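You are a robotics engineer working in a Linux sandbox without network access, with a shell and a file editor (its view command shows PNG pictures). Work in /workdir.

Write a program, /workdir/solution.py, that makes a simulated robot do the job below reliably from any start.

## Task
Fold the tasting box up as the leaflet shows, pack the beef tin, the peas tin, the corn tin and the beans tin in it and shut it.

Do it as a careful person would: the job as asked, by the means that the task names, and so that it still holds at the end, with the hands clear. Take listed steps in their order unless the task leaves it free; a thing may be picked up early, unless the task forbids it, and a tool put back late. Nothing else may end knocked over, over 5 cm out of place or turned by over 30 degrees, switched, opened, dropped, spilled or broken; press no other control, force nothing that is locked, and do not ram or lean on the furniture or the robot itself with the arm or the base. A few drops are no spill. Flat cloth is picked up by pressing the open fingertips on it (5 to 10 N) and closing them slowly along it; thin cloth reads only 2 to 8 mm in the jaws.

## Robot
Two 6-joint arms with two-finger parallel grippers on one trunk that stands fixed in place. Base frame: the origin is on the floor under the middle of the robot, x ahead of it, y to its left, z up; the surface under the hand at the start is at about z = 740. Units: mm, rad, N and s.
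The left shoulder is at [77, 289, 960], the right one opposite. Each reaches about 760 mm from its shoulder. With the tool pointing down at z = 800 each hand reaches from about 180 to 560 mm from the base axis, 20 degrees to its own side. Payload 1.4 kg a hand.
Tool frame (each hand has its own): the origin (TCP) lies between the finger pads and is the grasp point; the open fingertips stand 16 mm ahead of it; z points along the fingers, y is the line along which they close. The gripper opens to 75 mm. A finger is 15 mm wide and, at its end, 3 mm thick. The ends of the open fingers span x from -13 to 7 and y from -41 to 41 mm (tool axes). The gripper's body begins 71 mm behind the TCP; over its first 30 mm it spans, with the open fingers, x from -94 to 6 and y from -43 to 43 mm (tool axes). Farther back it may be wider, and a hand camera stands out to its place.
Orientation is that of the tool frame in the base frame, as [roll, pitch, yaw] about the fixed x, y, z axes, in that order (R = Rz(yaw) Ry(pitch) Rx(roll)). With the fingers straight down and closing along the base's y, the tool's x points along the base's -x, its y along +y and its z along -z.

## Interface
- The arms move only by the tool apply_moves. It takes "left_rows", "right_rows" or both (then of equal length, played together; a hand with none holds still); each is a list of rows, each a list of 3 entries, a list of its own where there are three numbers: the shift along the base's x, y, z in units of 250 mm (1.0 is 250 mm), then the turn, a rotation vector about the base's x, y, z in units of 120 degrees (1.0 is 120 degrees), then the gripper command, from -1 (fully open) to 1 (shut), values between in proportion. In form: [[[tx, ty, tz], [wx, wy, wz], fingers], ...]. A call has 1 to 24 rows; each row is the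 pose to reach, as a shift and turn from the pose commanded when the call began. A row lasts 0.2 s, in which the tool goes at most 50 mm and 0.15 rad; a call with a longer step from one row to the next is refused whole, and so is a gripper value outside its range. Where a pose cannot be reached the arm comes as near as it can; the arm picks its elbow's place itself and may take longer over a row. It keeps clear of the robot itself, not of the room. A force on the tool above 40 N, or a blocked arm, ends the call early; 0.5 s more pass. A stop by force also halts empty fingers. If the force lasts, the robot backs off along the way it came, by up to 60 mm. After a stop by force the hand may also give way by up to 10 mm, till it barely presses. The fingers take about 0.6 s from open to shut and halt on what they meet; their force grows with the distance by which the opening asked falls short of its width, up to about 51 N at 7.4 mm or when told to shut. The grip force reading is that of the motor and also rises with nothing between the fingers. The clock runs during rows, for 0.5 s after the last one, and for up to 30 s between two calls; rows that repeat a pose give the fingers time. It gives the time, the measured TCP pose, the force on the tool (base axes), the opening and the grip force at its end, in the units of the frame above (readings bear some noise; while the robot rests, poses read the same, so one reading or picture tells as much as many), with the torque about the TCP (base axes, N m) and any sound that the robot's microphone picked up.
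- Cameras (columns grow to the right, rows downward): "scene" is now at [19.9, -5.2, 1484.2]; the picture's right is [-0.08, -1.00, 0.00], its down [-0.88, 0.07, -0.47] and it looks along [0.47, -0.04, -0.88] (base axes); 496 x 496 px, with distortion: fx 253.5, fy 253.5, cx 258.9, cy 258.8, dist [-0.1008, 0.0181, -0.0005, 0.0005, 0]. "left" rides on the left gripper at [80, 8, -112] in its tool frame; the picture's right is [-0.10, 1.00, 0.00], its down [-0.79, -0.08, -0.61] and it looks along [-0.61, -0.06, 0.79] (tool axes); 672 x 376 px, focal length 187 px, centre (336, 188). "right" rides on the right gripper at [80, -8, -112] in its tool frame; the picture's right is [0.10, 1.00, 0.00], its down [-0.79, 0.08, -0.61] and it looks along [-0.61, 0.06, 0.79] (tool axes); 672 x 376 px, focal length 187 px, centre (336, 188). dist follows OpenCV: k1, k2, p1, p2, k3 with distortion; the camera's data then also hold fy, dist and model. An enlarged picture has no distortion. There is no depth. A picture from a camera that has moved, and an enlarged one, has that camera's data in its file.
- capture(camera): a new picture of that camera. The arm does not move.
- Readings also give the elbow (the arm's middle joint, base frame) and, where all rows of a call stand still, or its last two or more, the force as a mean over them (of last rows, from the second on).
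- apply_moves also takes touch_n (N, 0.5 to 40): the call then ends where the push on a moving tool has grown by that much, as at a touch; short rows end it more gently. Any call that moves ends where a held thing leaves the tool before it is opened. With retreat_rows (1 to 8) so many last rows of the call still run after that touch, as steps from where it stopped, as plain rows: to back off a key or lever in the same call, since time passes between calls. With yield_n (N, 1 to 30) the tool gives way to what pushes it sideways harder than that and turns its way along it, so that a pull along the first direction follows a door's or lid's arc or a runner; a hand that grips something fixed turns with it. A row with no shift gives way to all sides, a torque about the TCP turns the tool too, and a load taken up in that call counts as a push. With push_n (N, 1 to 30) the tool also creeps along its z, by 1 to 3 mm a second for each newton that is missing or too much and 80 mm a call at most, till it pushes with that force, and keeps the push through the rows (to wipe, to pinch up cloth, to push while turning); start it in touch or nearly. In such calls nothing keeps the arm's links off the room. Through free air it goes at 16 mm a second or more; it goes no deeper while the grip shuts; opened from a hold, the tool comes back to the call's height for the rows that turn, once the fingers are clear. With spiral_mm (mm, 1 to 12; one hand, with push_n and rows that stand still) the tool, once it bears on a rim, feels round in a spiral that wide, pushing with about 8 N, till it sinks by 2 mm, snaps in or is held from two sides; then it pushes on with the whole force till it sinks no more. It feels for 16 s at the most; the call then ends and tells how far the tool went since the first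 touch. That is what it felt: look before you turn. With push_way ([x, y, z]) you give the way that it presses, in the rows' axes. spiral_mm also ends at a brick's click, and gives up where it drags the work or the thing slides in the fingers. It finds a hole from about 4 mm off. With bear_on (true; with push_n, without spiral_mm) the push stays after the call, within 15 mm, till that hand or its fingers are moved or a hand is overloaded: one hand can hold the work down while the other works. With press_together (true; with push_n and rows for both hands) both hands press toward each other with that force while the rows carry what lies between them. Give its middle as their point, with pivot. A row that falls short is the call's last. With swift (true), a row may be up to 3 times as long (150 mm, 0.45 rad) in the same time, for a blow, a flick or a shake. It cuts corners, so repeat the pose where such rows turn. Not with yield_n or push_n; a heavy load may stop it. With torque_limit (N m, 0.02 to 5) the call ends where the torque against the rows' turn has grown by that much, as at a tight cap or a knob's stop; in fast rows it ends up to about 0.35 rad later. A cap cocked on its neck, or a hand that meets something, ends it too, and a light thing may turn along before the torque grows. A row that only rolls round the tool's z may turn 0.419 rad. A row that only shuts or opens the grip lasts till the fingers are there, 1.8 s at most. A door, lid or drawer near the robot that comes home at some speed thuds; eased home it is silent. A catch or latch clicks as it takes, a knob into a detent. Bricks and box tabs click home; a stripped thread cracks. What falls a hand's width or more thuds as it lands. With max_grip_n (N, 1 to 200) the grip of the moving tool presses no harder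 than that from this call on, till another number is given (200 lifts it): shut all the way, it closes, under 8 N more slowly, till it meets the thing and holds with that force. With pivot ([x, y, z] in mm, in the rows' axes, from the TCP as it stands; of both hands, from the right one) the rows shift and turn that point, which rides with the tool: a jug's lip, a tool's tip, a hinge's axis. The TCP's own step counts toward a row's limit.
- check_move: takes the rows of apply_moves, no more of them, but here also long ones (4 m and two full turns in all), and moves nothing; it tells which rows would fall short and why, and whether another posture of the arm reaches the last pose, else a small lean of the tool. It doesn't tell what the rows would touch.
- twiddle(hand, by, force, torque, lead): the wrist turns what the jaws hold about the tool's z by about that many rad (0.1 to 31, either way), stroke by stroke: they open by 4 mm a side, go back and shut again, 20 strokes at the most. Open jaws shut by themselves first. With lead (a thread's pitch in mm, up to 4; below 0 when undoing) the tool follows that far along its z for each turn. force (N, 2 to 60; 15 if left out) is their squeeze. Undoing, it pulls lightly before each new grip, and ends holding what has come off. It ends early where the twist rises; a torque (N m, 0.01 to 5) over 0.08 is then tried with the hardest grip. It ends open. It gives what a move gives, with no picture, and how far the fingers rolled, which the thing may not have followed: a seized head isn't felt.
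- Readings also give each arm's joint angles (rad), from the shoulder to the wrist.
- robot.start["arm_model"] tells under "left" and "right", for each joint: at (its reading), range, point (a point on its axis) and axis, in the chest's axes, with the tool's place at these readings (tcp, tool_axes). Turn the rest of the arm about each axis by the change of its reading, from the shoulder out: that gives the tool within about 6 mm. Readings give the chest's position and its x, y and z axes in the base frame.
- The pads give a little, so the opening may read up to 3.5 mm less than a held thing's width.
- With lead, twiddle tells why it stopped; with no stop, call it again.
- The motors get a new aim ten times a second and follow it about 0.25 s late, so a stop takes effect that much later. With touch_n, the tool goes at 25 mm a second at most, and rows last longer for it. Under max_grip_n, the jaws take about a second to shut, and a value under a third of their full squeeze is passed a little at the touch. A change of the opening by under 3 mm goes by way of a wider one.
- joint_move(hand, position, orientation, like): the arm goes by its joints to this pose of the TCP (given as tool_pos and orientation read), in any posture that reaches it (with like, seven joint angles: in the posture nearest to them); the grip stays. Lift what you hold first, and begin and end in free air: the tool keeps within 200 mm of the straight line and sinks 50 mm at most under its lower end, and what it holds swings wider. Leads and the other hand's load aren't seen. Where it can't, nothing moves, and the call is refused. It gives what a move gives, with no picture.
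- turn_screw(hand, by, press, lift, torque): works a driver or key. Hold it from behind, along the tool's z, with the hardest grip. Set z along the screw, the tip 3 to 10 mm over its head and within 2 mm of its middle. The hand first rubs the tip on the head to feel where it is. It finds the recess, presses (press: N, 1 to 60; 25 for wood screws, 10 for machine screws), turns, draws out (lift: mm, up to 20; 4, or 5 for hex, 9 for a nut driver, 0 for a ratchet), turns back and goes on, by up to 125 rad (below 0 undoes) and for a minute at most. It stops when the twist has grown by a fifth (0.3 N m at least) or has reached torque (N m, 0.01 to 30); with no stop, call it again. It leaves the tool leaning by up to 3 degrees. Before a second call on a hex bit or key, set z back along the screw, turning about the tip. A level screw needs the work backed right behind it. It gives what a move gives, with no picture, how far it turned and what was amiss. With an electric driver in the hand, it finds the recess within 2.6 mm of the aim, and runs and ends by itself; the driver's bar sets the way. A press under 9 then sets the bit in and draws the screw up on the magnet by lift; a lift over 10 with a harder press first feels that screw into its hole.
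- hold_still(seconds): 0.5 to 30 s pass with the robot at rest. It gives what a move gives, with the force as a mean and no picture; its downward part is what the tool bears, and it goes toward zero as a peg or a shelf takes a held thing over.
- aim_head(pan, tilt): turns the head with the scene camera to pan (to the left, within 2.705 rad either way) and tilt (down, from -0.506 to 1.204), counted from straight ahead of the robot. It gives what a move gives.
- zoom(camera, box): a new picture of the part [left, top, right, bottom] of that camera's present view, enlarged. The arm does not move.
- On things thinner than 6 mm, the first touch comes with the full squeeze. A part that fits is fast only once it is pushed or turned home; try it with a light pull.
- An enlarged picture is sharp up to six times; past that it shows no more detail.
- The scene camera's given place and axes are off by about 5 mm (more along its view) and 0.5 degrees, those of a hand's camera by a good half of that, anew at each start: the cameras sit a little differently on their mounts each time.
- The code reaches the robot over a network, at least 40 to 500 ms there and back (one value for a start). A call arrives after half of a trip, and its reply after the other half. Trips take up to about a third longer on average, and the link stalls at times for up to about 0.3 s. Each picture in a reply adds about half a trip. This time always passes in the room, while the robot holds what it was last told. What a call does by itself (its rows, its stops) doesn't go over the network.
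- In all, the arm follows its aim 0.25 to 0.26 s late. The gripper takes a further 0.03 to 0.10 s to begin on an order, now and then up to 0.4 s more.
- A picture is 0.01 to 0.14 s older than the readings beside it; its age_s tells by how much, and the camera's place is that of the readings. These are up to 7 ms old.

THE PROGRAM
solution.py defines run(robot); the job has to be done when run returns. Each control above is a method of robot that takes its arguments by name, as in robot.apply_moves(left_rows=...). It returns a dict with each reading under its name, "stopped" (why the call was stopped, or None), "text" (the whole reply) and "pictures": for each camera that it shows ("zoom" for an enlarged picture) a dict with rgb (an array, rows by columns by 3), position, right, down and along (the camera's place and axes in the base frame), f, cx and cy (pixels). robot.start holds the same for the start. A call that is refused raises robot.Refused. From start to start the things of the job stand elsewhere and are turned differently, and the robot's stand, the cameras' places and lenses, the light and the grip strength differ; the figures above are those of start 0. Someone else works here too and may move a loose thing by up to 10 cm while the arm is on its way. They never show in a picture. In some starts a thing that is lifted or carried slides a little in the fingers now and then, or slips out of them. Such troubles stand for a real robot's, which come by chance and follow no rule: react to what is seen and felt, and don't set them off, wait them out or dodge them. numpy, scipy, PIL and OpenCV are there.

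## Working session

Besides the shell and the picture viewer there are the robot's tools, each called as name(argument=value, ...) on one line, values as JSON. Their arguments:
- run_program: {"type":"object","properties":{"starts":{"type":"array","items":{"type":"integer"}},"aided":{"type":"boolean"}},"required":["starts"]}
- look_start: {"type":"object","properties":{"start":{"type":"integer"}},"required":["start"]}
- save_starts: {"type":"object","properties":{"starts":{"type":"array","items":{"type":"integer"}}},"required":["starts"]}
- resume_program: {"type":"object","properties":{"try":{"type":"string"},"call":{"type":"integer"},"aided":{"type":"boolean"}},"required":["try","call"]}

Start 0 reads:
time: 0.0
left_tool_pos: [319.3, 105.5, 952.6]
left_orientation: [3.138, 0.011, 3.133]
left_force: [-1.3, 0.1, 0.1]
left_torque: [0.02, -0.03, 0.02]
left_opening: 75.3
left_gripper_force: 0.1
left_joint angles: [0.576, 0.337, 0.0, 1.538, 1.26, 1.58, 0.567]
left_elbow: [150.4, 239.4, 1209.3]
right_tool_pos: [359.0, -160.8, 953.3]
right_orientation: [3.135, -0.005, -3.134]
right_force: [-0.1, 0.0, 0.2]
right_torque: [0.01, 0.0, -0.02]
right_opening: 75.0
right_gripper_force: 0.0
right_joint angles: [0.382, 0.384, 0.0, 1.473, 1.288, 1.562, 0.375]
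right_elbow: [170.0, -254.5, 1205.5]
chest position: [-0.1, 0.1, 959.9]
chest axes: [[1.0, 0.0, 0.0], [0.0, 1.0, 0.0], [0.0, 0.0, 1.0]]
head pan, tilt: [-0.079, 1.08]
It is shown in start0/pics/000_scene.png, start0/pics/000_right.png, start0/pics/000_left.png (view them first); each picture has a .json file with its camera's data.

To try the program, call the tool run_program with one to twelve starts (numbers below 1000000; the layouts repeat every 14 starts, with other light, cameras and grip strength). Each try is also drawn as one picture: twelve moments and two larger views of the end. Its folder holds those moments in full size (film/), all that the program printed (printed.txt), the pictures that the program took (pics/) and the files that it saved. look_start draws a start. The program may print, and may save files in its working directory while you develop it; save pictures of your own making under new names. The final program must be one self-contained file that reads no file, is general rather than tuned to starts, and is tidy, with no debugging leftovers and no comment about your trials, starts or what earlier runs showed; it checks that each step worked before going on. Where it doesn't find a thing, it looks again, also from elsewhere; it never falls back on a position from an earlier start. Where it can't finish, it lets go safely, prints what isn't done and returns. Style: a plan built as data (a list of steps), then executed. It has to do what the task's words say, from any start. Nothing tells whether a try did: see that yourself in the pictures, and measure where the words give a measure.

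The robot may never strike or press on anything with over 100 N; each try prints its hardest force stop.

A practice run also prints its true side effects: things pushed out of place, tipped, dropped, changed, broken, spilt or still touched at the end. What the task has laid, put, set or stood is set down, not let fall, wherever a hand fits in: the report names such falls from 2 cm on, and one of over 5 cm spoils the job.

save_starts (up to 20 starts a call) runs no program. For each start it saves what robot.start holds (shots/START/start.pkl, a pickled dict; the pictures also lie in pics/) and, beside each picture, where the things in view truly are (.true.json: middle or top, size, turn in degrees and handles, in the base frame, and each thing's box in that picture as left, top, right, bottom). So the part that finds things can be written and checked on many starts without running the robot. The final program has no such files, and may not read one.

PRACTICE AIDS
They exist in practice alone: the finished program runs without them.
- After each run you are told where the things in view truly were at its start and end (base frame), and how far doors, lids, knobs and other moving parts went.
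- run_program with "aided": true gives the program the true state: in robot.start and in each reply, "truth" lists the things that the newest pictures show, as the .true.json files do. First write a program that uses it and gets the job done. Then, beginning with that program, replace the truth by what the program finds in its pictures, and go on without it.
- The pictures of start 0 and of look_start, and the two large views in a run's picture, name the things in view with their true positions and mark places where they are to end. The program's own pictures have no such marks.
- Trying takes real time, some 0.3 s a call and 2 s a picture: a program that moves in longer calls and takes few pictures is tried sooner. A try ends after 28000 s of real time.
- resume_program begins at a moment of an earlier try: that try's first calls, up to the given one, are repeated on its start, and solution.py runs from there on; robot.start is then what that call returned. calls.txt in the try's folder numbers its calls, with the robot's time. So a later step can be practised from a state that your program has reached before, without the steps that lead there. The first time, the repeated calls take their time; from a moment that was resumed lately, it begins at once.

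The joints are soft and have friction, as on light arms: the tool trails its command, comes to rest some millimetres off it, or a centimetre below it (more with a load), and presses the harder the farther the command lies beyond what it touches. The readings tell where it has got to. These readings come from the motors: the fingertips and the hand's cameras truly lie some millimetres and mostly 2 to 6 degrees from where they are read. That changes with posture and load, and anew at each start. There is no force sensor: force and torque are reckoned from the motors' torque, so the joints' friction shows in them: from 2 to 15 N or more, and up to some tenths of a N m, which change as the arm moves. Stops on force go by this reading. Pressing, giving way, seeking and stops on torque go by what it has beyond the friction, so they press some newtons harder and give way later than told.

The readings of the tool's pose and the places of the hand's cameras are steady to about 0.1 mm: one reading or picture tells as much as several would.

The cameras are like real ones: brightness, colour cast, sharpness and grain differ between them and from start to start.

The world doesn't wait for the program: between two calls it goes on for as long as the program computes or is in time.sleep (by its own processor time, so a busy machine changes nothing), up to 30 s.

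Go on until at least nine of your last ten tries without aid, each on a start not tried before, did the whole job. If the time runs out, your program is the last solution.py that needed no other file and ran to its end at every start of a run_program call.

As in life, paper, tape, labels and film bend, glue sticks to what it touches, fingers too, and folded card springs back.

```bash
cd /workdir; ls -laR . | head -50; cat start0/pics/*.json; nproc; free -g; python3 -c "import cv2, scipy, numpy; print(cv2.__version__, scipy.__version__, numpy.__version__)"
```

```text
.:
total 16
drwxr-xr-x  4 agent agent 4096 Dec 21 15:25 .
drwxr-xr-x 22 root  root  4096 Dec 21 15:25 ..
drwxr-xr-x  2 agent agent 4096 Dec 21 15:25 pics
drwxr-xr-x  3 agent agent 4096 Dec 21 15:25 start0

./pics:
total 8
drwxr-xr-x 2 agent agent 4096 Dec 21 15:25 .
drwxr-xr-x 4 agent agent 4096 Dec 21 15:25 ..

./start0:
total 12
drwxr-xr-x 3 agent agent 4096 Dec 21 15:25 .
drwxr-xr-x 4 agent agent 4096 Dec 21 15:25 ..
drwxr-xr-x 2 agent agent 4096 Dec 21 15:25 pics

./start0/pics:
total 988
drwxr-xr-x 2 agent agent   4096 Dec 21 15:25 .
drwxr-xr-x 3 agent agent   4096 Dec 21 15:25 ..
-rw-r--r-- 1 agent agent    196 Jan  1  1970 000_left.json
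-rw-r--r-- 1 agent agent 324221 Jan  1  1970 000_left.png
-rw-r--r-- 1 agent agent    196 Jan  1  1970 000_right.json
-rw-r--r-- 1 agent agent 349669 Jan  1  1970 000_right.png
-rw-r--r-- 1 agent agent    273 Jan  1  1970 000_scene.json
-rw-r--r-- 1 agent agent 308524 Jan  1  1970 000_scene.png
{"position": [238.7, 113.6, 1063.8], "right": [0.1069, 0.9942, 0.0068], "down": [0.7805, -0.0881, 0.6189], "along": [0.616, -0.0609, -0.7855], "f": 187.4, "cx": 336.0, "cy": 188.0, "age_s": 0.031}{"position": [280.0, -170.4, 1065.1], "right": [-0.1039, 0.9946, 0.0092], "down": [0.7907, 0.077, 0.6074], "along": [0.6034, 0.0703, -0.7944], "f": 187.4, "cx": 336.0, "cy": 188.0, "age_s": 0.019}{"position": [19.9, -5.2, 1484.2], "right": [-0.0787, -0.9969, 0.0], "down": [-0.8796, 0.0694, -0.4707], "along": [0.4692, -0.037, -0.8823], "f": 253.5, "cx": 258.9, "cy": 258.8, "fy": 253.5, "dist": [-0.1008, 0.0181, -0.0005, 0.0005, 0], "model": "radial", "age_s": 0.045}2
               total        used        free      shared  buff/cache   available
Mem:               3           0           3           0           0           3
Swap:              0           0           0
4.12.0 1.16.1 2.3.5
```

View /workdir/start0/pics/000_scene.png

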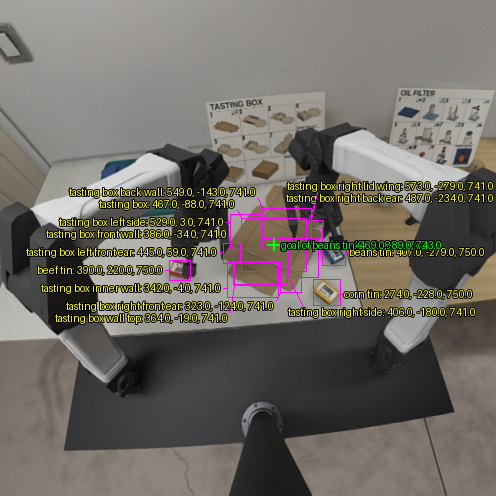

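View /workdir/start0/pics/000_right.png

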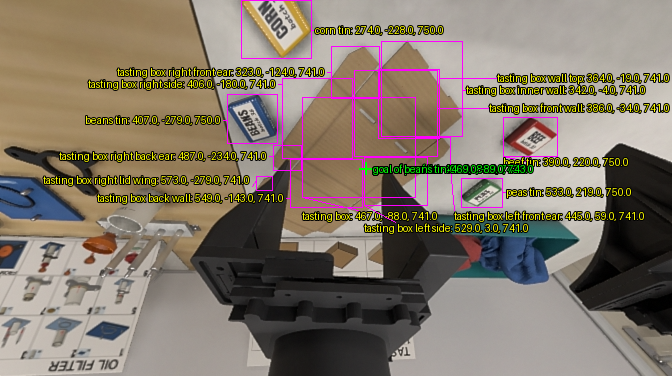

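View /workdir/start0/pics/000_left.png

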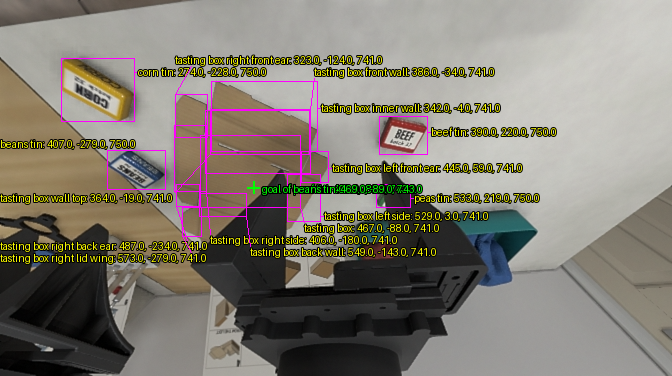

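save_starts(starts=[0,1,2,3,4,5,6,7,8,9,10,11,12,13])

```text
shots/0: start.pkl, pics/000_scene.true.json, pics/000_right.true.json, pics/000_left.true.json
shots/1: start.pkl, pics/000_scene.true.json, pics/000_right.true.json, pics/000_left.true.json
shots/2: start.pkl, pics/000_scene.true.json, pics/000_right.true.json, pics/000_left.true.json
shots/3: start.pkl, pics/000_scene.true.json, pics/000_right.true.json, pics/000_left.true.json
shots/4: start.pkl, pics/000_scene.true.json, pics/000_right.true.json, pics/000_left.true.json
shots/5: start.pkl, pics/000_scene.true.json, pics/000_right.true.json, pics/000_left.true.json
shots/6: start.pkl, pics/000_scene.true.json, pics/000_right.true.json, pics/000_left.true.json
shots/7: start.pkl, pics/000_scene.true.json, pics/000_right.true.json, pics/000_left.true.json
shots/8: start.pkl, pics/000_scene.true.json, pics/000_right.true.json, pics/000_left.true.json
shots/9: start.pkl, pics/000_scene.true.json, pics/000_right.true.json, pics/000_left.true.json
shots/10: start.pkl, pics/000_scene.true.json, pics/000_right.true.json, pics/000_left.true.json
shots/11: start.pkl, pics/000_scene.true.json, pics/000_right.true.json, pics/000_left.true.json
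shots/12: start.pkl, pics/000_scene.true.json, pics/000_right.true.json, pics/000_left.true.json
shots/13: start.pkl, pics/000_scene.true.json, pics/000_right.true.json, pics/000_left.true.json
```

look_start(start=1)

```text
time: 0.0
left_tool_pos: [269.6, 44.2, 953.0]
left_orientation: [-3.13, 0.002, 3.131]
left_force: [-1.6, 0.6, 0.1]
left_torque: [-0.01, -0.01, -0.03]
left_opening: 75.2
left_gripper_force: 0.0
left_joint angles: [0.787, 0.333, 0.0, 1.539, 1.258, 1.564, 0.777]
left_elbow: [134.1, 223.5, 1208.9]
right_tool_pos: [325.3, -224.3, 989.2]
right_orientation: [3.133, 0.005, -3.133]
right_force: [0.0, -0.5, 0.0]
right_torque: [0.07, -0.02, -0.01]
right_opening: 74.8
right_gripper_force: 0.0
right_joint angles: [0.237, 0.171, 0.0, 1.602, 1.361, 1.564, 0.229]
right_elbow: [123.2, -287.1, 1219.1]
chest position: [-0.0, 0.1, 960.0]
chest axes: [[1.0, 0.0, 0.0], [0.0, 1.0, 0.0], [0.0, 0.0, 1.0]]
head pan, tilt: [-0.182, 1.094]
pictures: runs/002_start1/pics/000_scene.png, runs/002_start1/pics/000_right.png, runs/002_start1/pics/000_left.png
```

```bash
cd /workdir; ls shots/0 shots/0/pics; cat shots/0/pics/000_scene.true.json; echo; python3 -c "
import pickle
d=pickle.load(open('shots/0/start.pkl','rb'))
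for k,v in d.items():
    if k!='pictures': print(k, ':', v)
print({k:{kk:(vv.shape if hasattr(vv,'shape') else vv) for kk,vv in v.items()} for k,v in d['pictures'].items()})
"
```

```text
shots/0:
pics
start.pkl

shots/0/pics:
000_left.json
000_left.png
000_left.true.json
000_right.json
000_right.png
000_right.true.json
000_scene.json
000_scene.png
000_scene.true.json
{"time_s": 0.0, "things": [{"name": "tasting box", "centre": [467.0, -88.0, 741.0], "size": [173.0, 148.0, 3.0], "yaw": -124.0, "tilt": 0, "foot_top_z": [740.0, 743.0], "box": [241, 218, 306, 271]}, {"name": "beef tin", "centre": [390.0, 220.0, 750.0], "size": [66.0, 52.0, 20.0], "yaw": 71.0, "tilt": 0, "foot_top_z": [740.0, 760.0], "box": [169, 260, 190, 280]}, {"name": "tasting box inside", "top": [469.0, -89.0, 743.0], "size": [146.0, 111.0], "yaw": -124.0}, {"name": "peas tin", "centre": [533.0, 219.0, 750.0], "size": [66.0, 52.0, 20.0], "yaw": 160.0, "tilt": 0, "foot_top_z": [740.0, 760.0]}, {"name": "corn tin", "centre": [274.0, -228.0, 750.0], "size": [66.0, 52.0, 20.0], "yaw": -139.0, "tilt": 0, "foot_top_z": [740.0, 760.0], "box": [313, 279, 340, 305]}, {"name": "beans tin", "centre": [407.0, -279.0, 750.0], "size": [66.0, 52.0, 20.0], "yaw": -158.0, "tilt": 0, "foot_top_z": [740.0, 760.0], "box": [322, 244, 345, 265]}, {"name": "tasting box right front ear", "centre": [323.0, -124.0, 741.0], "handles": [[307.0, -108.0, 741.0]], "moves": "turns", "axis": [0.56, 0.83, 0.0], "pivot": [347.0, -141.0, 741.0], "now": -0.0, "shut_open": [90.0, 0.0], "box": [280, 271, 301, 292]}, {"name": "tasting box right side", "centre": [406.0, -180.0, 741.0], "moves": "turns", "axis": [-0.83, 0.56, 0.0], "pivot": [419.0, -160.0, 741.0], "now": 0.0, "shut_open": [90.0, 0.0], "box": [288, 238, 318, 277]}, {"name": "tasting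 box inner wall", "centre": [342.0, -4.0, 741.0], "handles": [[329.0, 4.0, 741.0]], "moves": "turns", "axis": [0.56, 0.83, 0.0], "pivot": [361.0, -17.0, 741.0], "now": 0.0, "shut_open": [90.0, 0.0], "box": [227, 262, 278, 297]}, {"name": "tasting box front wall", "centre": [386.0, -34.0, 741.0], "moves": "turns", "axis": [0.56, 0.83, 0.0], "pivot": [406.0, -47.0, 741.0], "now": -0.0, "shut_open": [90.0, 0.0], "box": [233, 249, 287, 284]}, {"name": "tasting box wall top", "centre": [364.0, -19.0, 741.0], "moves": "turns", "axis": [0.56, 0.83, 0.0], "pivot": [367.0, -21.0, 741.0], "now": -0.0, "shut_open": [90.0, 0.0], "box": [234, 261, 280, 285]}, {"name": "tasting box left front ear", "centre": [445.0, 59.0, 741.0], "handles": [[421.0, 64.0, 741.0]], "moves": "turns", "axis": [0.56, 0.83, 0.0], "pivot": [470.0, 43.0, 741.0], "now": -0.0, "shut_open": [90.0, 0.0], "box": [223, 243, 240, 263]}, {"name": "tasting box right back ear", "centre": [487.0, -234.0, 741.0], "handles": [[506.0, -241.0, 741.0]], "moves": "turns", "axis": [-0.56, -0.83, 0.0], "pivot": [465.0, -220.0, 741.0], "now": 0.0, "shut_open": [90.0, 0.0], "box": [306, 227, 322, 243]}, {"name": "tasting box back wall", "centre": [549.0, -143.0, 741.0], "moves": "turns", "axis": [-0.56, -0.83, 0.0], "pivot": [529.0, -129.0, 741.0], "now": -0.0, "shut_open": [90.0, 0.0], "box": [262, 208, 311, 238]}, {"name": "tasting box left side", "centre": [529.0, 3.0, 741.0], "moves": "turns", "axis": [0.83, -0.56, 0.0], "pivot": [515.0, -16.0, 741.0], "now": 0.0, "shut_open": [90.0, 0.0], "box": [230, 214, 262, 249]}, {"name": "tasting box right lid wing", "centre": [573.0, -279.0, 741.0], "handles": [[574.0, -296.0, 741.0]], "moves": "turns", "axis": [-0.83, 0.56, 0.0], "pivot": [580.0, -262.0, 741.0], "now": 0.0, "shut_open":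 [90.0, 0.0], "box": [311, 220, 323, 227]}]}
stopped : None
text : time: 0.0
left_tool_pos: [319.3, 105.5, 952.6]
left_orientation: [3.138, 0.011, 3.133]
left_force: [-1.3, 0.1, 0.1]
left_torque: [0.02, -0.03, 0.02]
left_opening: 75.3
left_gripper_force: 0.1
left_joint angles: [0.576, 0.337, 0.0, 1.538, 1.26, 1.58, 0.567]
left_elbow: [150.4, 239.4, 1209.3]
right_tool_pos: [359.0, -160.8, 953.3]
right_orientation: [3.135, -0.005, -3.134]
right_force: [-0.1, 0.0, 0.2]
right_torque: [0.01, 0.0, -0.02]
right_opening: 75.0
right_gripper_force: 0.0
right_joint angles: [0.382, 0.384, 0.0, 1.473, 1.288, 1.562, 0.375]
right_elbow: [170.0, -254.5, 1205.5]
chest position: [-0.1, 0.1, 959.9]
chest axes: [[1.0, 0.0, 0.0], [0.0, 1.0, 0.0], [0.0, 0.0, 1.0]]
head pan, tilt: [-0.079, 1.08]
time : 0.0
left_tool_pos : [319.3, 105.5, 952.6]
left_orientation : [3.138, 0.011, 3.133]
left_force : [-1.3, 0.1, 0.1]
left_torque : [0.02, -0.03, 0.02]
left_opening : 75.3
left_gripper_force : 0.1
left_joint angles : [0.576, 0.337, 0.0, 1.538, 1.26, 1.58, 0.567]
left_elbow : [150.4, 239.4, 1209.3]
right_tool_pos : [359.0, -160.8, 953.3]
right_orientation : [3.135, -0.005, -3.134]
right_force : [-0.1, 0.0, 0.2]
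right_torque : [0.01, 0.0, -0.02]
right_opening : 75.0
right_gripper_force : 0.0
right_joint angles : [0.382, 0.384, 0.0, 1.473, 1.288, 1.562, 0.375]
right_elbow : [170.0, -254.5, 1205.5]
chest position : [-0.1, 0.1, 959.9]
chest axes : [[1.0, 0.0, 0.0], [0.0, 1.0, 0.0], [0.0, 0.0, 1.0]]
head pan, tilt : [-0.079, 1.08]
arm_model : {'left': {'at': [0.57544, 0.33667, 0.0, 1.53729, 1.261, 1.57952, 0.56671], 'range': [[-2.58309, 3.01942], [-1.53589, 2.05949], [0.0, 0.0], [0.03491, 3.05433], [-1.53589, 1.53589], [0.03491, 3.10669], [-2.05949, 2.05949]], 'point': [[60.0, 300.0, -40.9], [76.8, 289.1, 0.0], [76.8, 289.1, 0.0], [150.0, 241.6, 249.2], [361.2, 104.6, 233.3], [394.7, 82.9, 159.5], [361.9, 104.5, 124.0]], 'axis': [[0.0, 0.0, -1.0], [0.5441, 0.839, 0.0], [0.0, 0.0, 0.0], [0.5441, 0.839, 0.0], [0.5441, 0.839, 0.0], [0.839, -0.5441, 0.0065], [-0.0102, -0.0037, 0.9999]], 'slides': [False, False, False, False, False, False, False], 'tcp': [319.3, 105.4, -7.5], 'tool_axes': [[-0.9999, 0.0087, -0.0102], [0.0087, 1.0, 0.0038], [0.0102, 0.0037, -0.9999]]}, 'right': {'at': [0.38205, 0.38397, 0.0, 1.47219, 1.28875, 1.56277, 0.3749], 'range': [[-2.58309, 3.01942], [-1.53589, 2.05949], [0.0, 0.0], [0.03491, 3.05433], [-1.53589, 1.53589], [0.03491, 3.10669], [-2.05949, 2.05949]], 'point': [[60.0, -300.0, -40.9], [78.5, -292.5, 0.0], [78.5, -292.5, 0.0], [170.3, -255.6, 244.8], [404.1, -161.7, 233.3], [440.6, -147.1, 159.2], [403.7, -161.6, 124.0]], 'axis': [[0.0, 0.0, 1.0], [-0.3729, 0.9279, 0.0], [0.0, 0.0, 0.0], [-0.3729, 0.9279, 0.0], [-0.3729, 0.9279, 0.0], [-0.9279, -0.3729, 0.0034], [-0.0061, 0.0062, -1.0]], 'slides': [False, False, False, False, False, False, False], 'tcp': [358.9, -161.1, -6.7], 'tool_axes': [[-1.0, -0.0072, 0.0061], [-0.0072, 1.0, 0.0062], [-0.0061, 0.0062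, -1.0]]}}
{'scene': {'position': (3,), 'right': (3,), 'down': (3,), 'along': (3,), 'f': 253.5, 'cx': 258.9, 'cy': 258.8, 'fy': 253.5, 'dist': (5,), 'model': 'radial', 'age_s': 0.045, 'rgb': (496, 496, 3)}, 'right': {'position': (3,), 'right': (3,), 'down': (3,), 'along': (3,), 'f': 187.4, 'cx': 336.0, 'cy': 188.0, 'age_s': 0.019, 'rgb': (376, 672, 3)}, 'left': {'position': (3,), 'right': (3,), 'down': (3,), 'along': (3,), 'f': 187.4, 'cx': 336.0, 'cy': 188.0, 'age_s': 0.031, 'rgb': (376, 672, 3)}}
```

```bash
cd /workdir; python3 -c "
from PIL import Image
ims=[Image.open(f'shots/{i}/pics/000_scene.png') for i in range(14)]
W=Image.new('RGB',(496*4,400*4))
for i,im in enumerate(ims):
    W.paste(im.crop((0,30,496,430)),((i%4)*496,(i//4)*400))
W.save('pics/all.png')
"
```

```text
(no output)
```

View /workdir/pics/all.png

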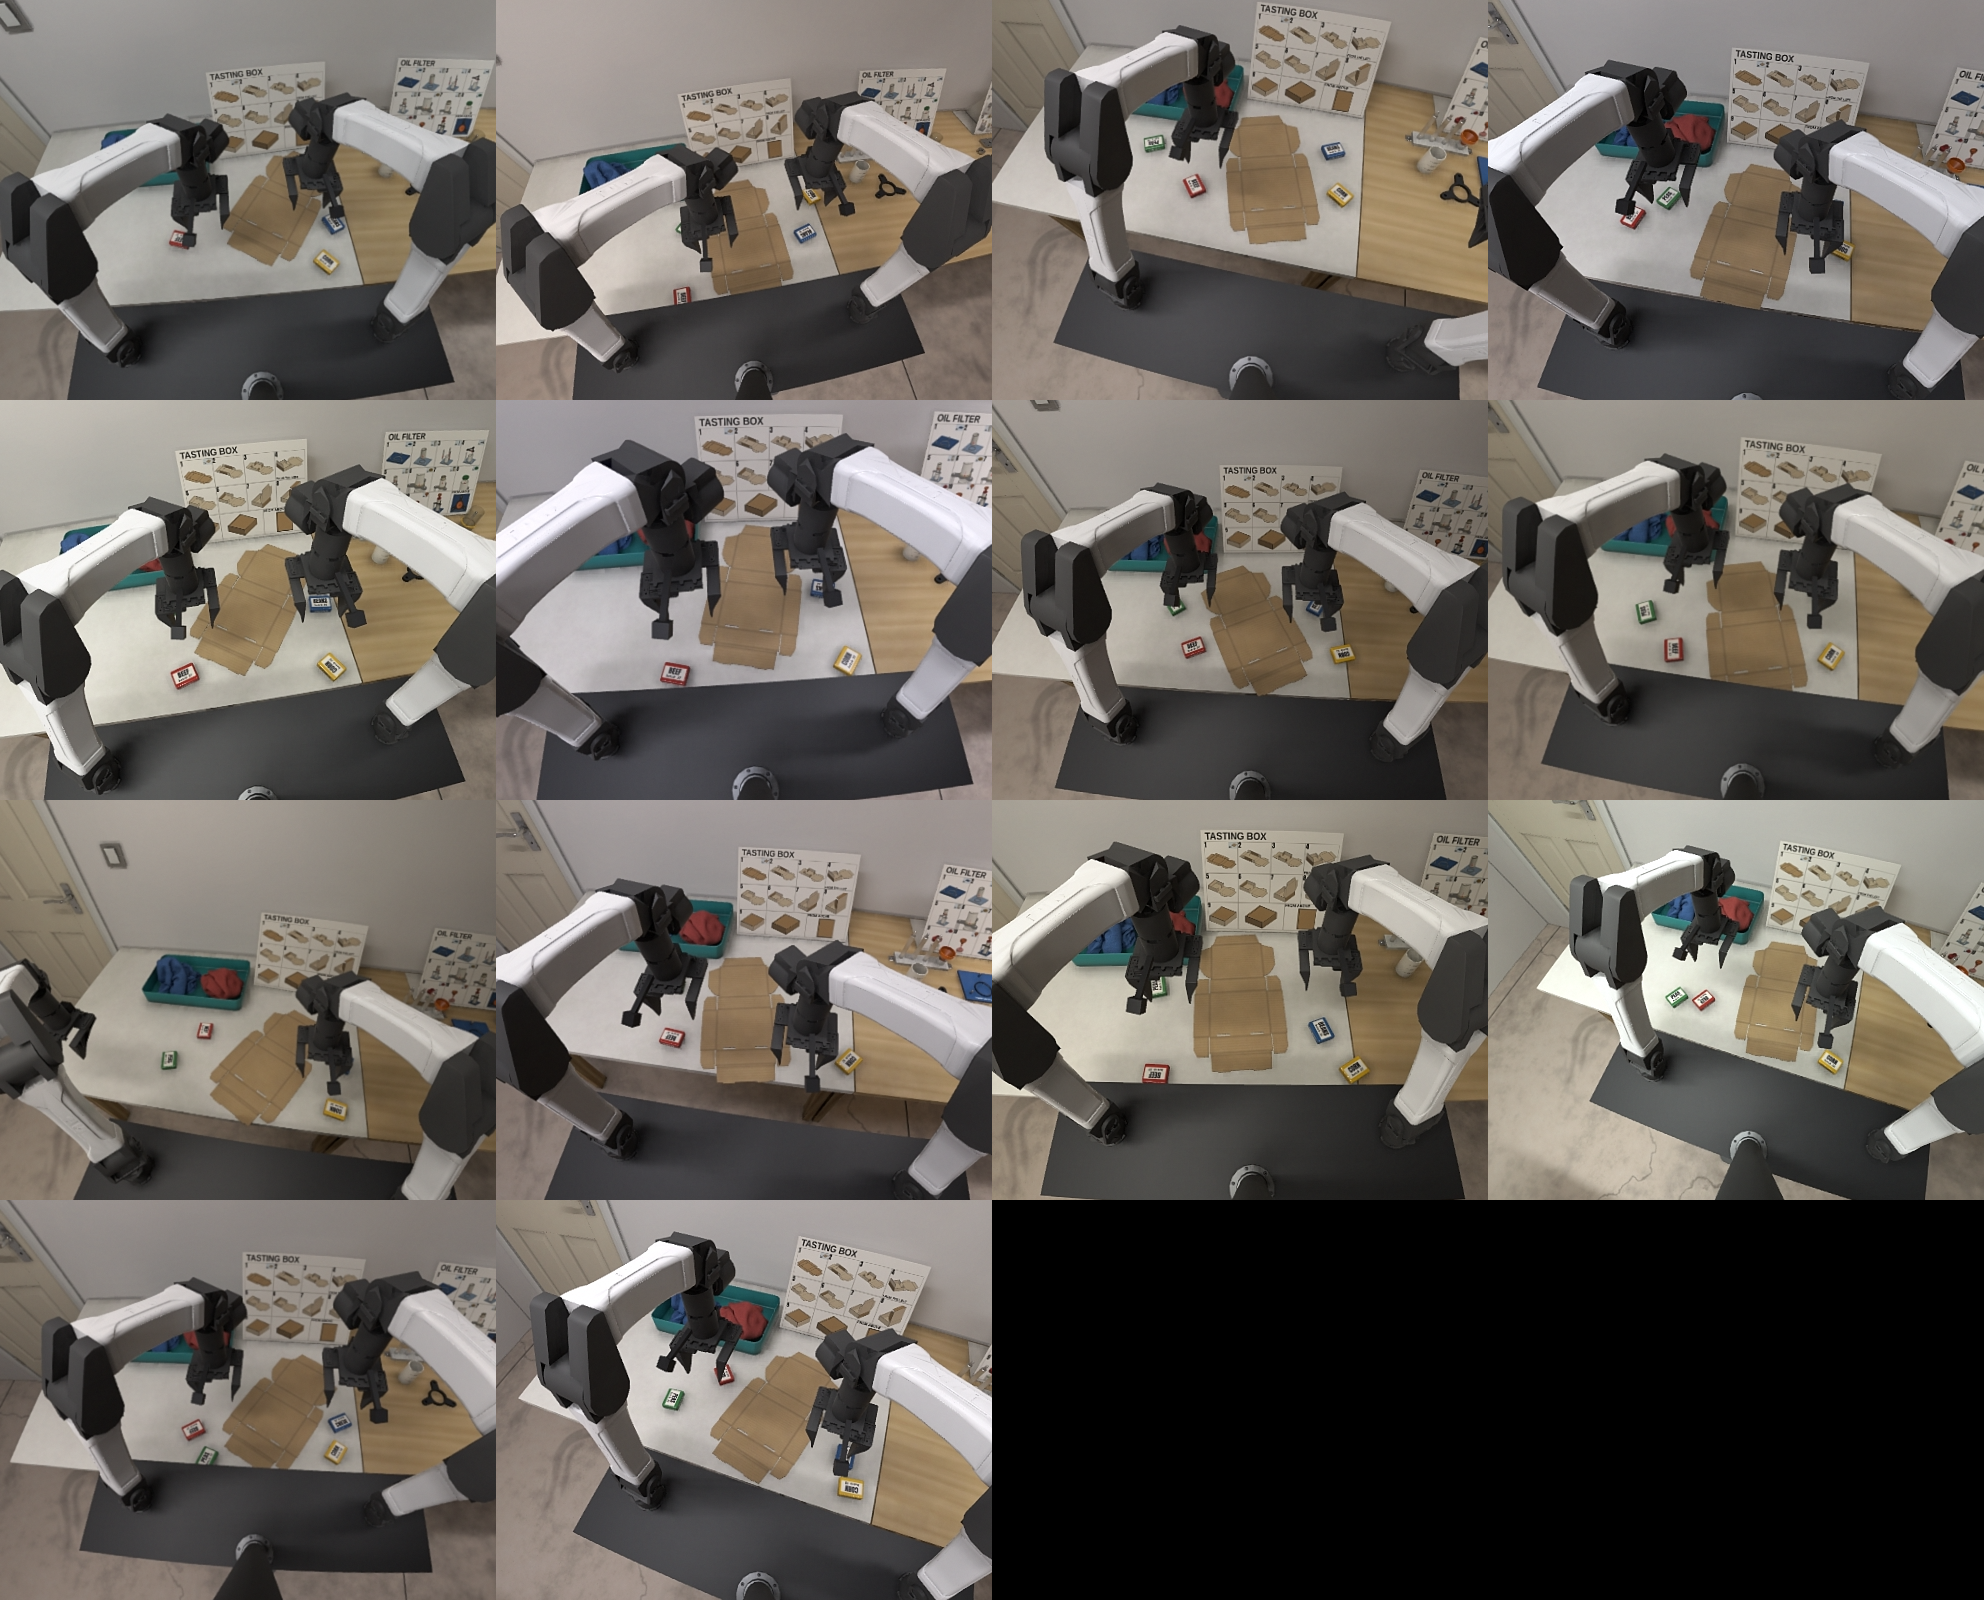

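```bash
cd /workdir; cat > solution.py <<'EOF'
from PIL import Image
def run(robot):
    def z(name, box):
        r = robot.zoom(camera="scene", box=box)
        p = r["pictures"]["zoom"]
        print(name, {k:(v.shape if k=='rgb' else v) for k,v in p.items()})
        Image.fromarray(p["rgb"]).save(name+".png")
    z("leaf", [250,20,410,160])
    z("leaf_a", [255,35,335,115])
    z("leaf_b", [320,45,400,125])
    z("leaf_c", [250,75,330,155])
    z("leaf_d", [310,80,390,160])
    z("blank", [210,135,360,285])
    print(robot.start["truth"])
EOF
```

```text
(no output)
```

run_program(starts=[2], aided=true)

```text
start 2: the program ran to its end; ended at 2 s after 6 calls; force stops 0; side effects: none; picture: runs/003_start2/film.png
truly, at the start (base frame, mm): tasting box middle [469.0, 47.0, 741.0], turned -73.0 degrees; beef tin middle [424.0, 276.0, 750.0], turned -141.0 degrees; tasting box inside top [470.0, 48.0, 743.0], turned -73.0 degrees; peas tin middle [556.0, 457.0, 750.0], turned 115.0 degrees; corn tin middle [488.0, -162.0, 750.0], turned -126.0 degrees; beans tin middle [650.0, -127.0, 750.0], turned -62.0 degrees; tasting box left side middle [436.0, 152.0, 741.0], turned to 0.0 degrees (shut 90.0, open 0.0); tasting box left front ear middle [341.0, 123.0, 741.0], turned to -0.0 degrees (shut 90.0, open 0.0); tasting box left back ear middle [529.0, 181.0, 741.0], turned to 0.0 degrees (shut 90.0, open 0.0); tasting box front wall middle [375.0, 18.0, 741.0], turned to -0.0 degrees (shut 90.0, open 0.0); tasting box wall top middle [350.0, 10.0, 741.0], turned to -0.0 degrees (shut 90.0, open 0.0); tasting box inner wall middle [324.0, 2.0, 741.0], turned to 0.0 degrees (shut 90.0, open 0.0); tasting box back wall middle [562.0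, 76.0, 741.0], turned to -0.0 degrees (shut 90.0, open 0.0); tasting box left lid wing middle [624.0, 200.0, 741.0], turned to 0.0 degrees (shut 90.0, open 0.0); tasting box lid middle [650.0, 104.0, 741.0], turned to 0.0 degrees (shut 90.0, open 0.0); tasting box right side middle [502.0, -58.0, 741.0], turned to 0.0 degrees (shut 90.0, open 0.0)
truly, at the end (base frame, mm): tasting box middle [469.0, 47.0, 741.0], turned -73.0 degrees; beef tin middle [424.0, 276.0, 750.0], turned -141.0 degrees; tasting box inside top [470.0, 48.0, 743.0], turned -73.0 degrees; peas tin middle [556.0, 457.0, 750.0], turned 115.0 degrees; corn tin middle [488.0, -162.0, 750.0], turned -126.0 degrees; beans tin middle [650.0, -127.0, 750.0], turned -62.0 degrees; tasting box left side middle [436.0, 152.0, 741.0], turned to 0.0 degrees (shut 90.0, open 0.0); tasting box left front ear middle [341.0, 123.0, 741.0], turned to -0.0 degrees (shut 90.0, open 0.0); tasting box left back ear middle [529.0, 181.0, 741.0], turned to 0.0 degrees (shut 90.0, open 0.0); tasting box front wall middle [375.0, 18.0, 741.0], turned to -0.0 degrees (shut 90.0, open 0.0); tasting box wall top middle [350.0, 10.0, 741.0], turned to -0.0 degrees (shut 90.0, open 0.0); tasting box inner wall middle [324.0, 2.0, 741.0], turned to 0.0 degrees (shut 90.0, open 0.0); tasting box back wall middle [562.0, 76.0, 741.0], turned to -0.0 degrees (shut 90.0, open 0.0); tasting box left lid wing middle [624.0, 200.0, 741.0], turned to 0.0 degrees (shut 90.0, open 0.0); tasting box lid middle [650.0, 104.0, 741.0], turned to 0.0 degrees (shut 90.0, open 0.0); tasting box right side middle [502.0, -58.0, 741.0], turned to 0.0 degrees (shut 90.0, open 0.0)
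truly, parts that move: tasting box left side turns from 90 (shut) to 0 (open) degrees: 0 at the start, 0 to 0 on the way, 0 at the end; tasting box left front ear turns from 90 (shut) to 0 (open) degrees: -0 at the start, -0 to -0 on the way, -0 at the end; tasting box left back ear turns from 90 (shut) to 0 (open) degrees: 0 at the start, 0 to 0 on the way, 0 at the end; tasting box front wall turns from 90 (shut) to 0 (open) degrees: -0 at the start, -0 to -0 on the way, -0 at the end; tasting box wall top turns from 90 (shut) to 0 (open) degrees: -0 at the start, -0 to -0 on the way, -0 at the end; tasting box inner wall turns from 90 (shut) to 0 (open) degrees: 0 at the start, 0 to 0 on the way, 0 at the end; tasting box back wall turns from 90 (shut) to 0 (open) degrees: -0 at the start, -0 to -0 on the way, -0 at the end; tasting box left lid wing turns from 90 (shut) to 0 (open) degrees: 0 at the start, 0 to 0 on the way, 0 at the end
760.0]}, {'name': 'tasting box inside', 'top': [470.0, 48.0, 743.0], 'size': [146.0, 111.0], 'yaw': -73.0}, {'name': 'peas tin', 'centre': [556.0, 457.0, 750.0], 'size': [66.0, 52.0, 20.0], 'yaw': 115.0, 'tilt': 0, 'foot_top_z': [740.0, 760.0]}, {'name': 'corn tin', 'centre': [488.0, -162.0, 750.0], 'size': [66.0, 52.0, 20.0], 'yaw': -126.0, 'tilt': 0, 'foot_top_z': [740.0, 760.0]}, {'name': 'beans tin', 'centre': [650.0, -127.0, 750.0], 'size': [66.0, 52.0, 20.0], 'yaw': -62.0, 'tilt': 0, 'foot_top_z': [740.0, 760.0]}, {'name': 'tasting box left side', 'centre': [436.0, 152.0, 741.0], 'moves': 'turns', 'axis': [0.95, 0.3, 0.0], 'pivot': [443.0, 130.0, 741.0], 'now': 0.0, 'shut_open': [90.0, 0.0]}, {'name': 'tasting box left front ear', 'centre': [341.0, 123.0, 741.0], 'handles': [[322.0, 107.0, 741.0]], 'moves': 'turns', 'axis': [-0.3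, 0.95, 0.0], 'pivot': [368.0, 132.0, 741.0], 'now': -0.0, 'shut_open': [90.0, 0.0]}, {'name': 'tasting box left back ear', 'centre': [529.0, 181.0, 741.0], 'handles': [[551.0, 178.0, 741.0]], 'moves': 'turns', 'axis': [0.3, -0.95, 0.0], 'pivot': [503.0, 174.0, 741.0], 'now': 0.0, 'shut_open': [90.0, 0.0]}, {'name': 'tasting box front wall', 'centre': [375.0, 18.0, 741.0], 'moves': 'turns', 'axis': [-0.3, 0.95, 0.0], 'pivot': [398.0, 25.0, 741.0], 'now': -0.0, 'shut_open': [90.0, 0.0]}, {'name': 'tasting box wall top', 'centre': [350.0, 10.0, 741.0], 'moves': 'turns', 'axis': [-0.3, 0.95, 0.0], 'pivot': [353.0, 11.0, 741.0], 'now': -0.0, 'shut_open': [90.0, 0.0]}, {'name': 'tasting box inner wall', 'centre': [324.0, 2.0, 741.0], 'handles': [[310.0, -2.0, 741.0]], 'moves': 'turns', 'axis': [-0.3, 0.95, 0.0], 'pivot': [347.0, 9.0, 741.0], 'now': 0.0, 'shut_open': [90.0, 0.0]}, {'name': 'tasting box back wall', 'centre': [562.0, 76.0, 741.0], 'moves': 'turns', 'axis': [0.3, -0.95, 0.0], 'pivot': [540.0, 69.0, 741.0], 'now': -0.0, 'shut_open': [90.0, 0.0]}, {'name': 'tasting box left lid wing', 'centre': [624.0, 200.0, 741.0], 'handles': [[630.0, 216.0, 741.0]], 'moves': 'turns', 'axis': [0.95, 0.3, 0.0], 'pivot': [626.0, 182.0, 741.0], 'now': 0.0, 'shut_open': [90.0, 0.0]}, {'name': 'tasting box lid', 'centre': [650.0, 104.0, 741.0], 'moves': 'turns', 'axis': [0.3, -0.95, 0.0], 'pivot': [584.0, 83.0, 741.0], 'now': 0.0, 'shut_open': [90.0, 0.0]}, {'name': 'tasting box right side', 'centre': [502.0, -58.0, 741.0], 'moves': 'turns', 'axis': [-0.95, -0.3, 0.0], 'pivot': [494.0, -35.0, 741.0], 'now': 0.0, 'shut_open': [90.0, 0.0]}]
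```

```bash
cd /workdir; ls -R runs/003_start2; head -c 2500 runs/003_start2/printed.txt; cat runs/003_start2/calls.txt
```

```text
runs/003_start2:
blank.png
calls.txt
film
film.png
leaf.png
leaf_a.png
leaf_b.png
leaf_c.png
leaf_d.png
pics
printed.txt
solution.py

runs/003_start2/film:
00_0s.png
01_0s.png
02_0s.png
03_0s.png
04_0s.png
05_0s.png
06_2s.png
07_2s.png
08_2s.png
09_2s.png
10_2s.png
11_2s.png

runs/003_start2/pics:
000_left.json
000_left.png
000_right.json
000_right.png
000_scene.json
000_scene.png
001_zoom.json
001_zoom.png
002_zoom.json
002_zoom.png
003_zoom.json
003_zoom.png
004_zoom.json
004_zoom.png
005_zoom.json
005_zoom.png
006_zoom.json
006_zoom.png
leaf {'position': array([  12.7,   12.3, 1479. ]), 'right': array([ 0.2056, -0.9786,  0.    ]), 'down': array([-0.8988, -0.1889, -0.3957]), 'along': array([ 0.3872,  0.0814, -0.9184]), 'f': 796.9, 'cx': 27.2, 'cy': 759.2, 'age_s': 0.041, 'rgb': (496, 496, 3)}
leaf_a {'position': array([  12.7,   12.3, 1479. ]), 'right': array([ 0.2057, -0.9786,  0.    ]), 'down': array([-0.8988, -0.1889, -0.3957]), 'along': array([ 0.3872,  0.0814, -0.9184]), 'f': 1518.5, 'cx': 40.6, 'cy': 1286.8, 'age_s': 0.025, 'rgb': (496, 496, 3)}
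leaf_b {'position': array([  12.7,   12.3, 1479. ]), 'right': array([ 0.2057, -0.9786,  0.    ]), 'down': array([-0.8988, -0.1889, -0.3957]), 'along': array([ 0.3872,  0.0814, -0.9184]), 'f': 1486.1, 'cx': -318.0, 'cy': 1216.9, 'age_s': 0.019, 'rgb': (496, 496, 3)}
leaf_c {'position': array([  12.7,   12.3, 1479. ]), 'right': array([ 0.2057, -0.9786,  0.    ]), 'down': array([-0.8988, -0.1889, -0.3957]), 'along': array([ 0.3872,  0.0814, -0.9184]), 'f': 1601.7, 'cx': 63.2, 'cy': 1090.9, 'age_s': 0.043, 'rgb': (496, 496, 3)}
leaf_d {'position': array([  12.7,   12.3, 1479. ]), 'right': array([ 0.2057, -0.9786,  0.    ]), 'down': array([-0.8988, -0.1889, -0.3957]), 'along': array([ 0.3872,  0.0814, -0.9184]), 'f': 1564.1, 'cx': -280.0, 'cy': 1049.8, 'age_s': 0.037, 'rgb': (496, 496, 3)}
blank {'position': array([  12.7,   12.3, 1479. ]), 'right': array([ 0.2057, -0.9786,  0.    ]), 'down': array([-0.8988, -0.1889, -0.3957]), 'along': array([ 0.3872,  0.0814, -0.9184]), 'f': 910.2, 'cx': 160.6, 'cy': 410.4, 'age_s': 0.027, 'rgb': (496, 496, 3)}
[{'name': 'tasting box', 'centre': [469.0, 47.0, 741.0], 'size': [173.0, 148.0, 3.0], 'yaw': -73.0, 'tilt': 0, 'foot_top_z': [740.0, 743.0]}, {'name': 'beef tin', 'centre': [424.0, 276.0, 750.0], 'size': [66.0, 52.0, 20.0], 'yaw': -141.0, 'tilt': 0, 'foot_top_z': [740.0, 760.0]}, {'name': 'tasting box inside', 'top': [470.0, 48.0, 743.0], 'size': [146.0, 111.0], 'yaw': -73.0}, {'name': 'peas tin', 'centre': [556.0, 457.0, 750.0], 'size': [66.0, 52.0, 20.0], 'yaw': 115.0, 'tilt': 0, 'foot_top_z': [740.0, 760.0]}, {'name': 'corn tin', 'centre': [488.0, -162.0, 750.0], 'size': [66.0, 52.0, 20.0], 'yaw': -126.0, 'tilt': 0, 'foot_top_z': [740.0, 760.0]}, {'name': 'beans tin', 'centre': [650.0, -127.0, 750.0], 'size': [66.0, 52.0, 20.0], 'yaw':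 -62.0, 'tilt': 0, 'foot_top_z': [740.0, 760.0]}, {'name': 'tasting box left side', 'centre': [436.0, 152.0, 741.0], 'moves': 'turns', 'axis': [0.95, 0.3, 0.0], 'pivot': 1 0.1 s zoom
2 0.6 s zoom
3 0.9 s zoom
4 1.3 s zoom
5 1.7 s zoom
6 2.1 s zoom
```

View /workdir/runs/003_start2/leaf.png

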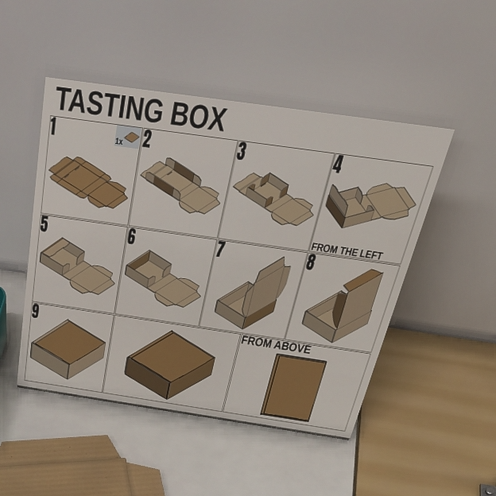

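View /workdir/runs/003_start2/blank.png

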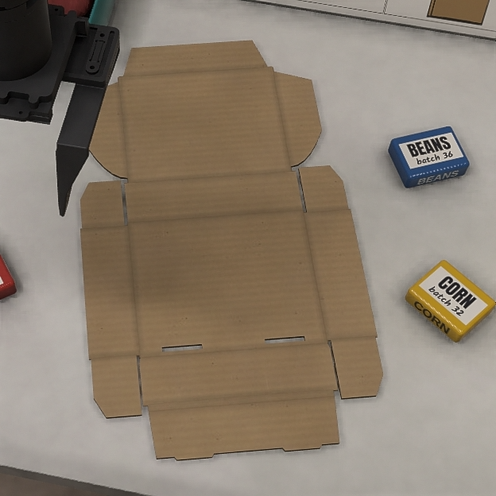

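```bash
cd /workdir; python3 -c "
from PIL import Image
ims=[Image.open(f'runs/003_start2/leaf_{c}.png').resize((900,900),Image.LANCZOS) for c in 'abcd']
W=Image.new('RGB',(1800,1800))
for i,im in enumerate(ims):
    W.paste(im,((i%2)*900,(i//2)*900))
W.save('pics/leaf.png')
"
```

```text
(no output)
```

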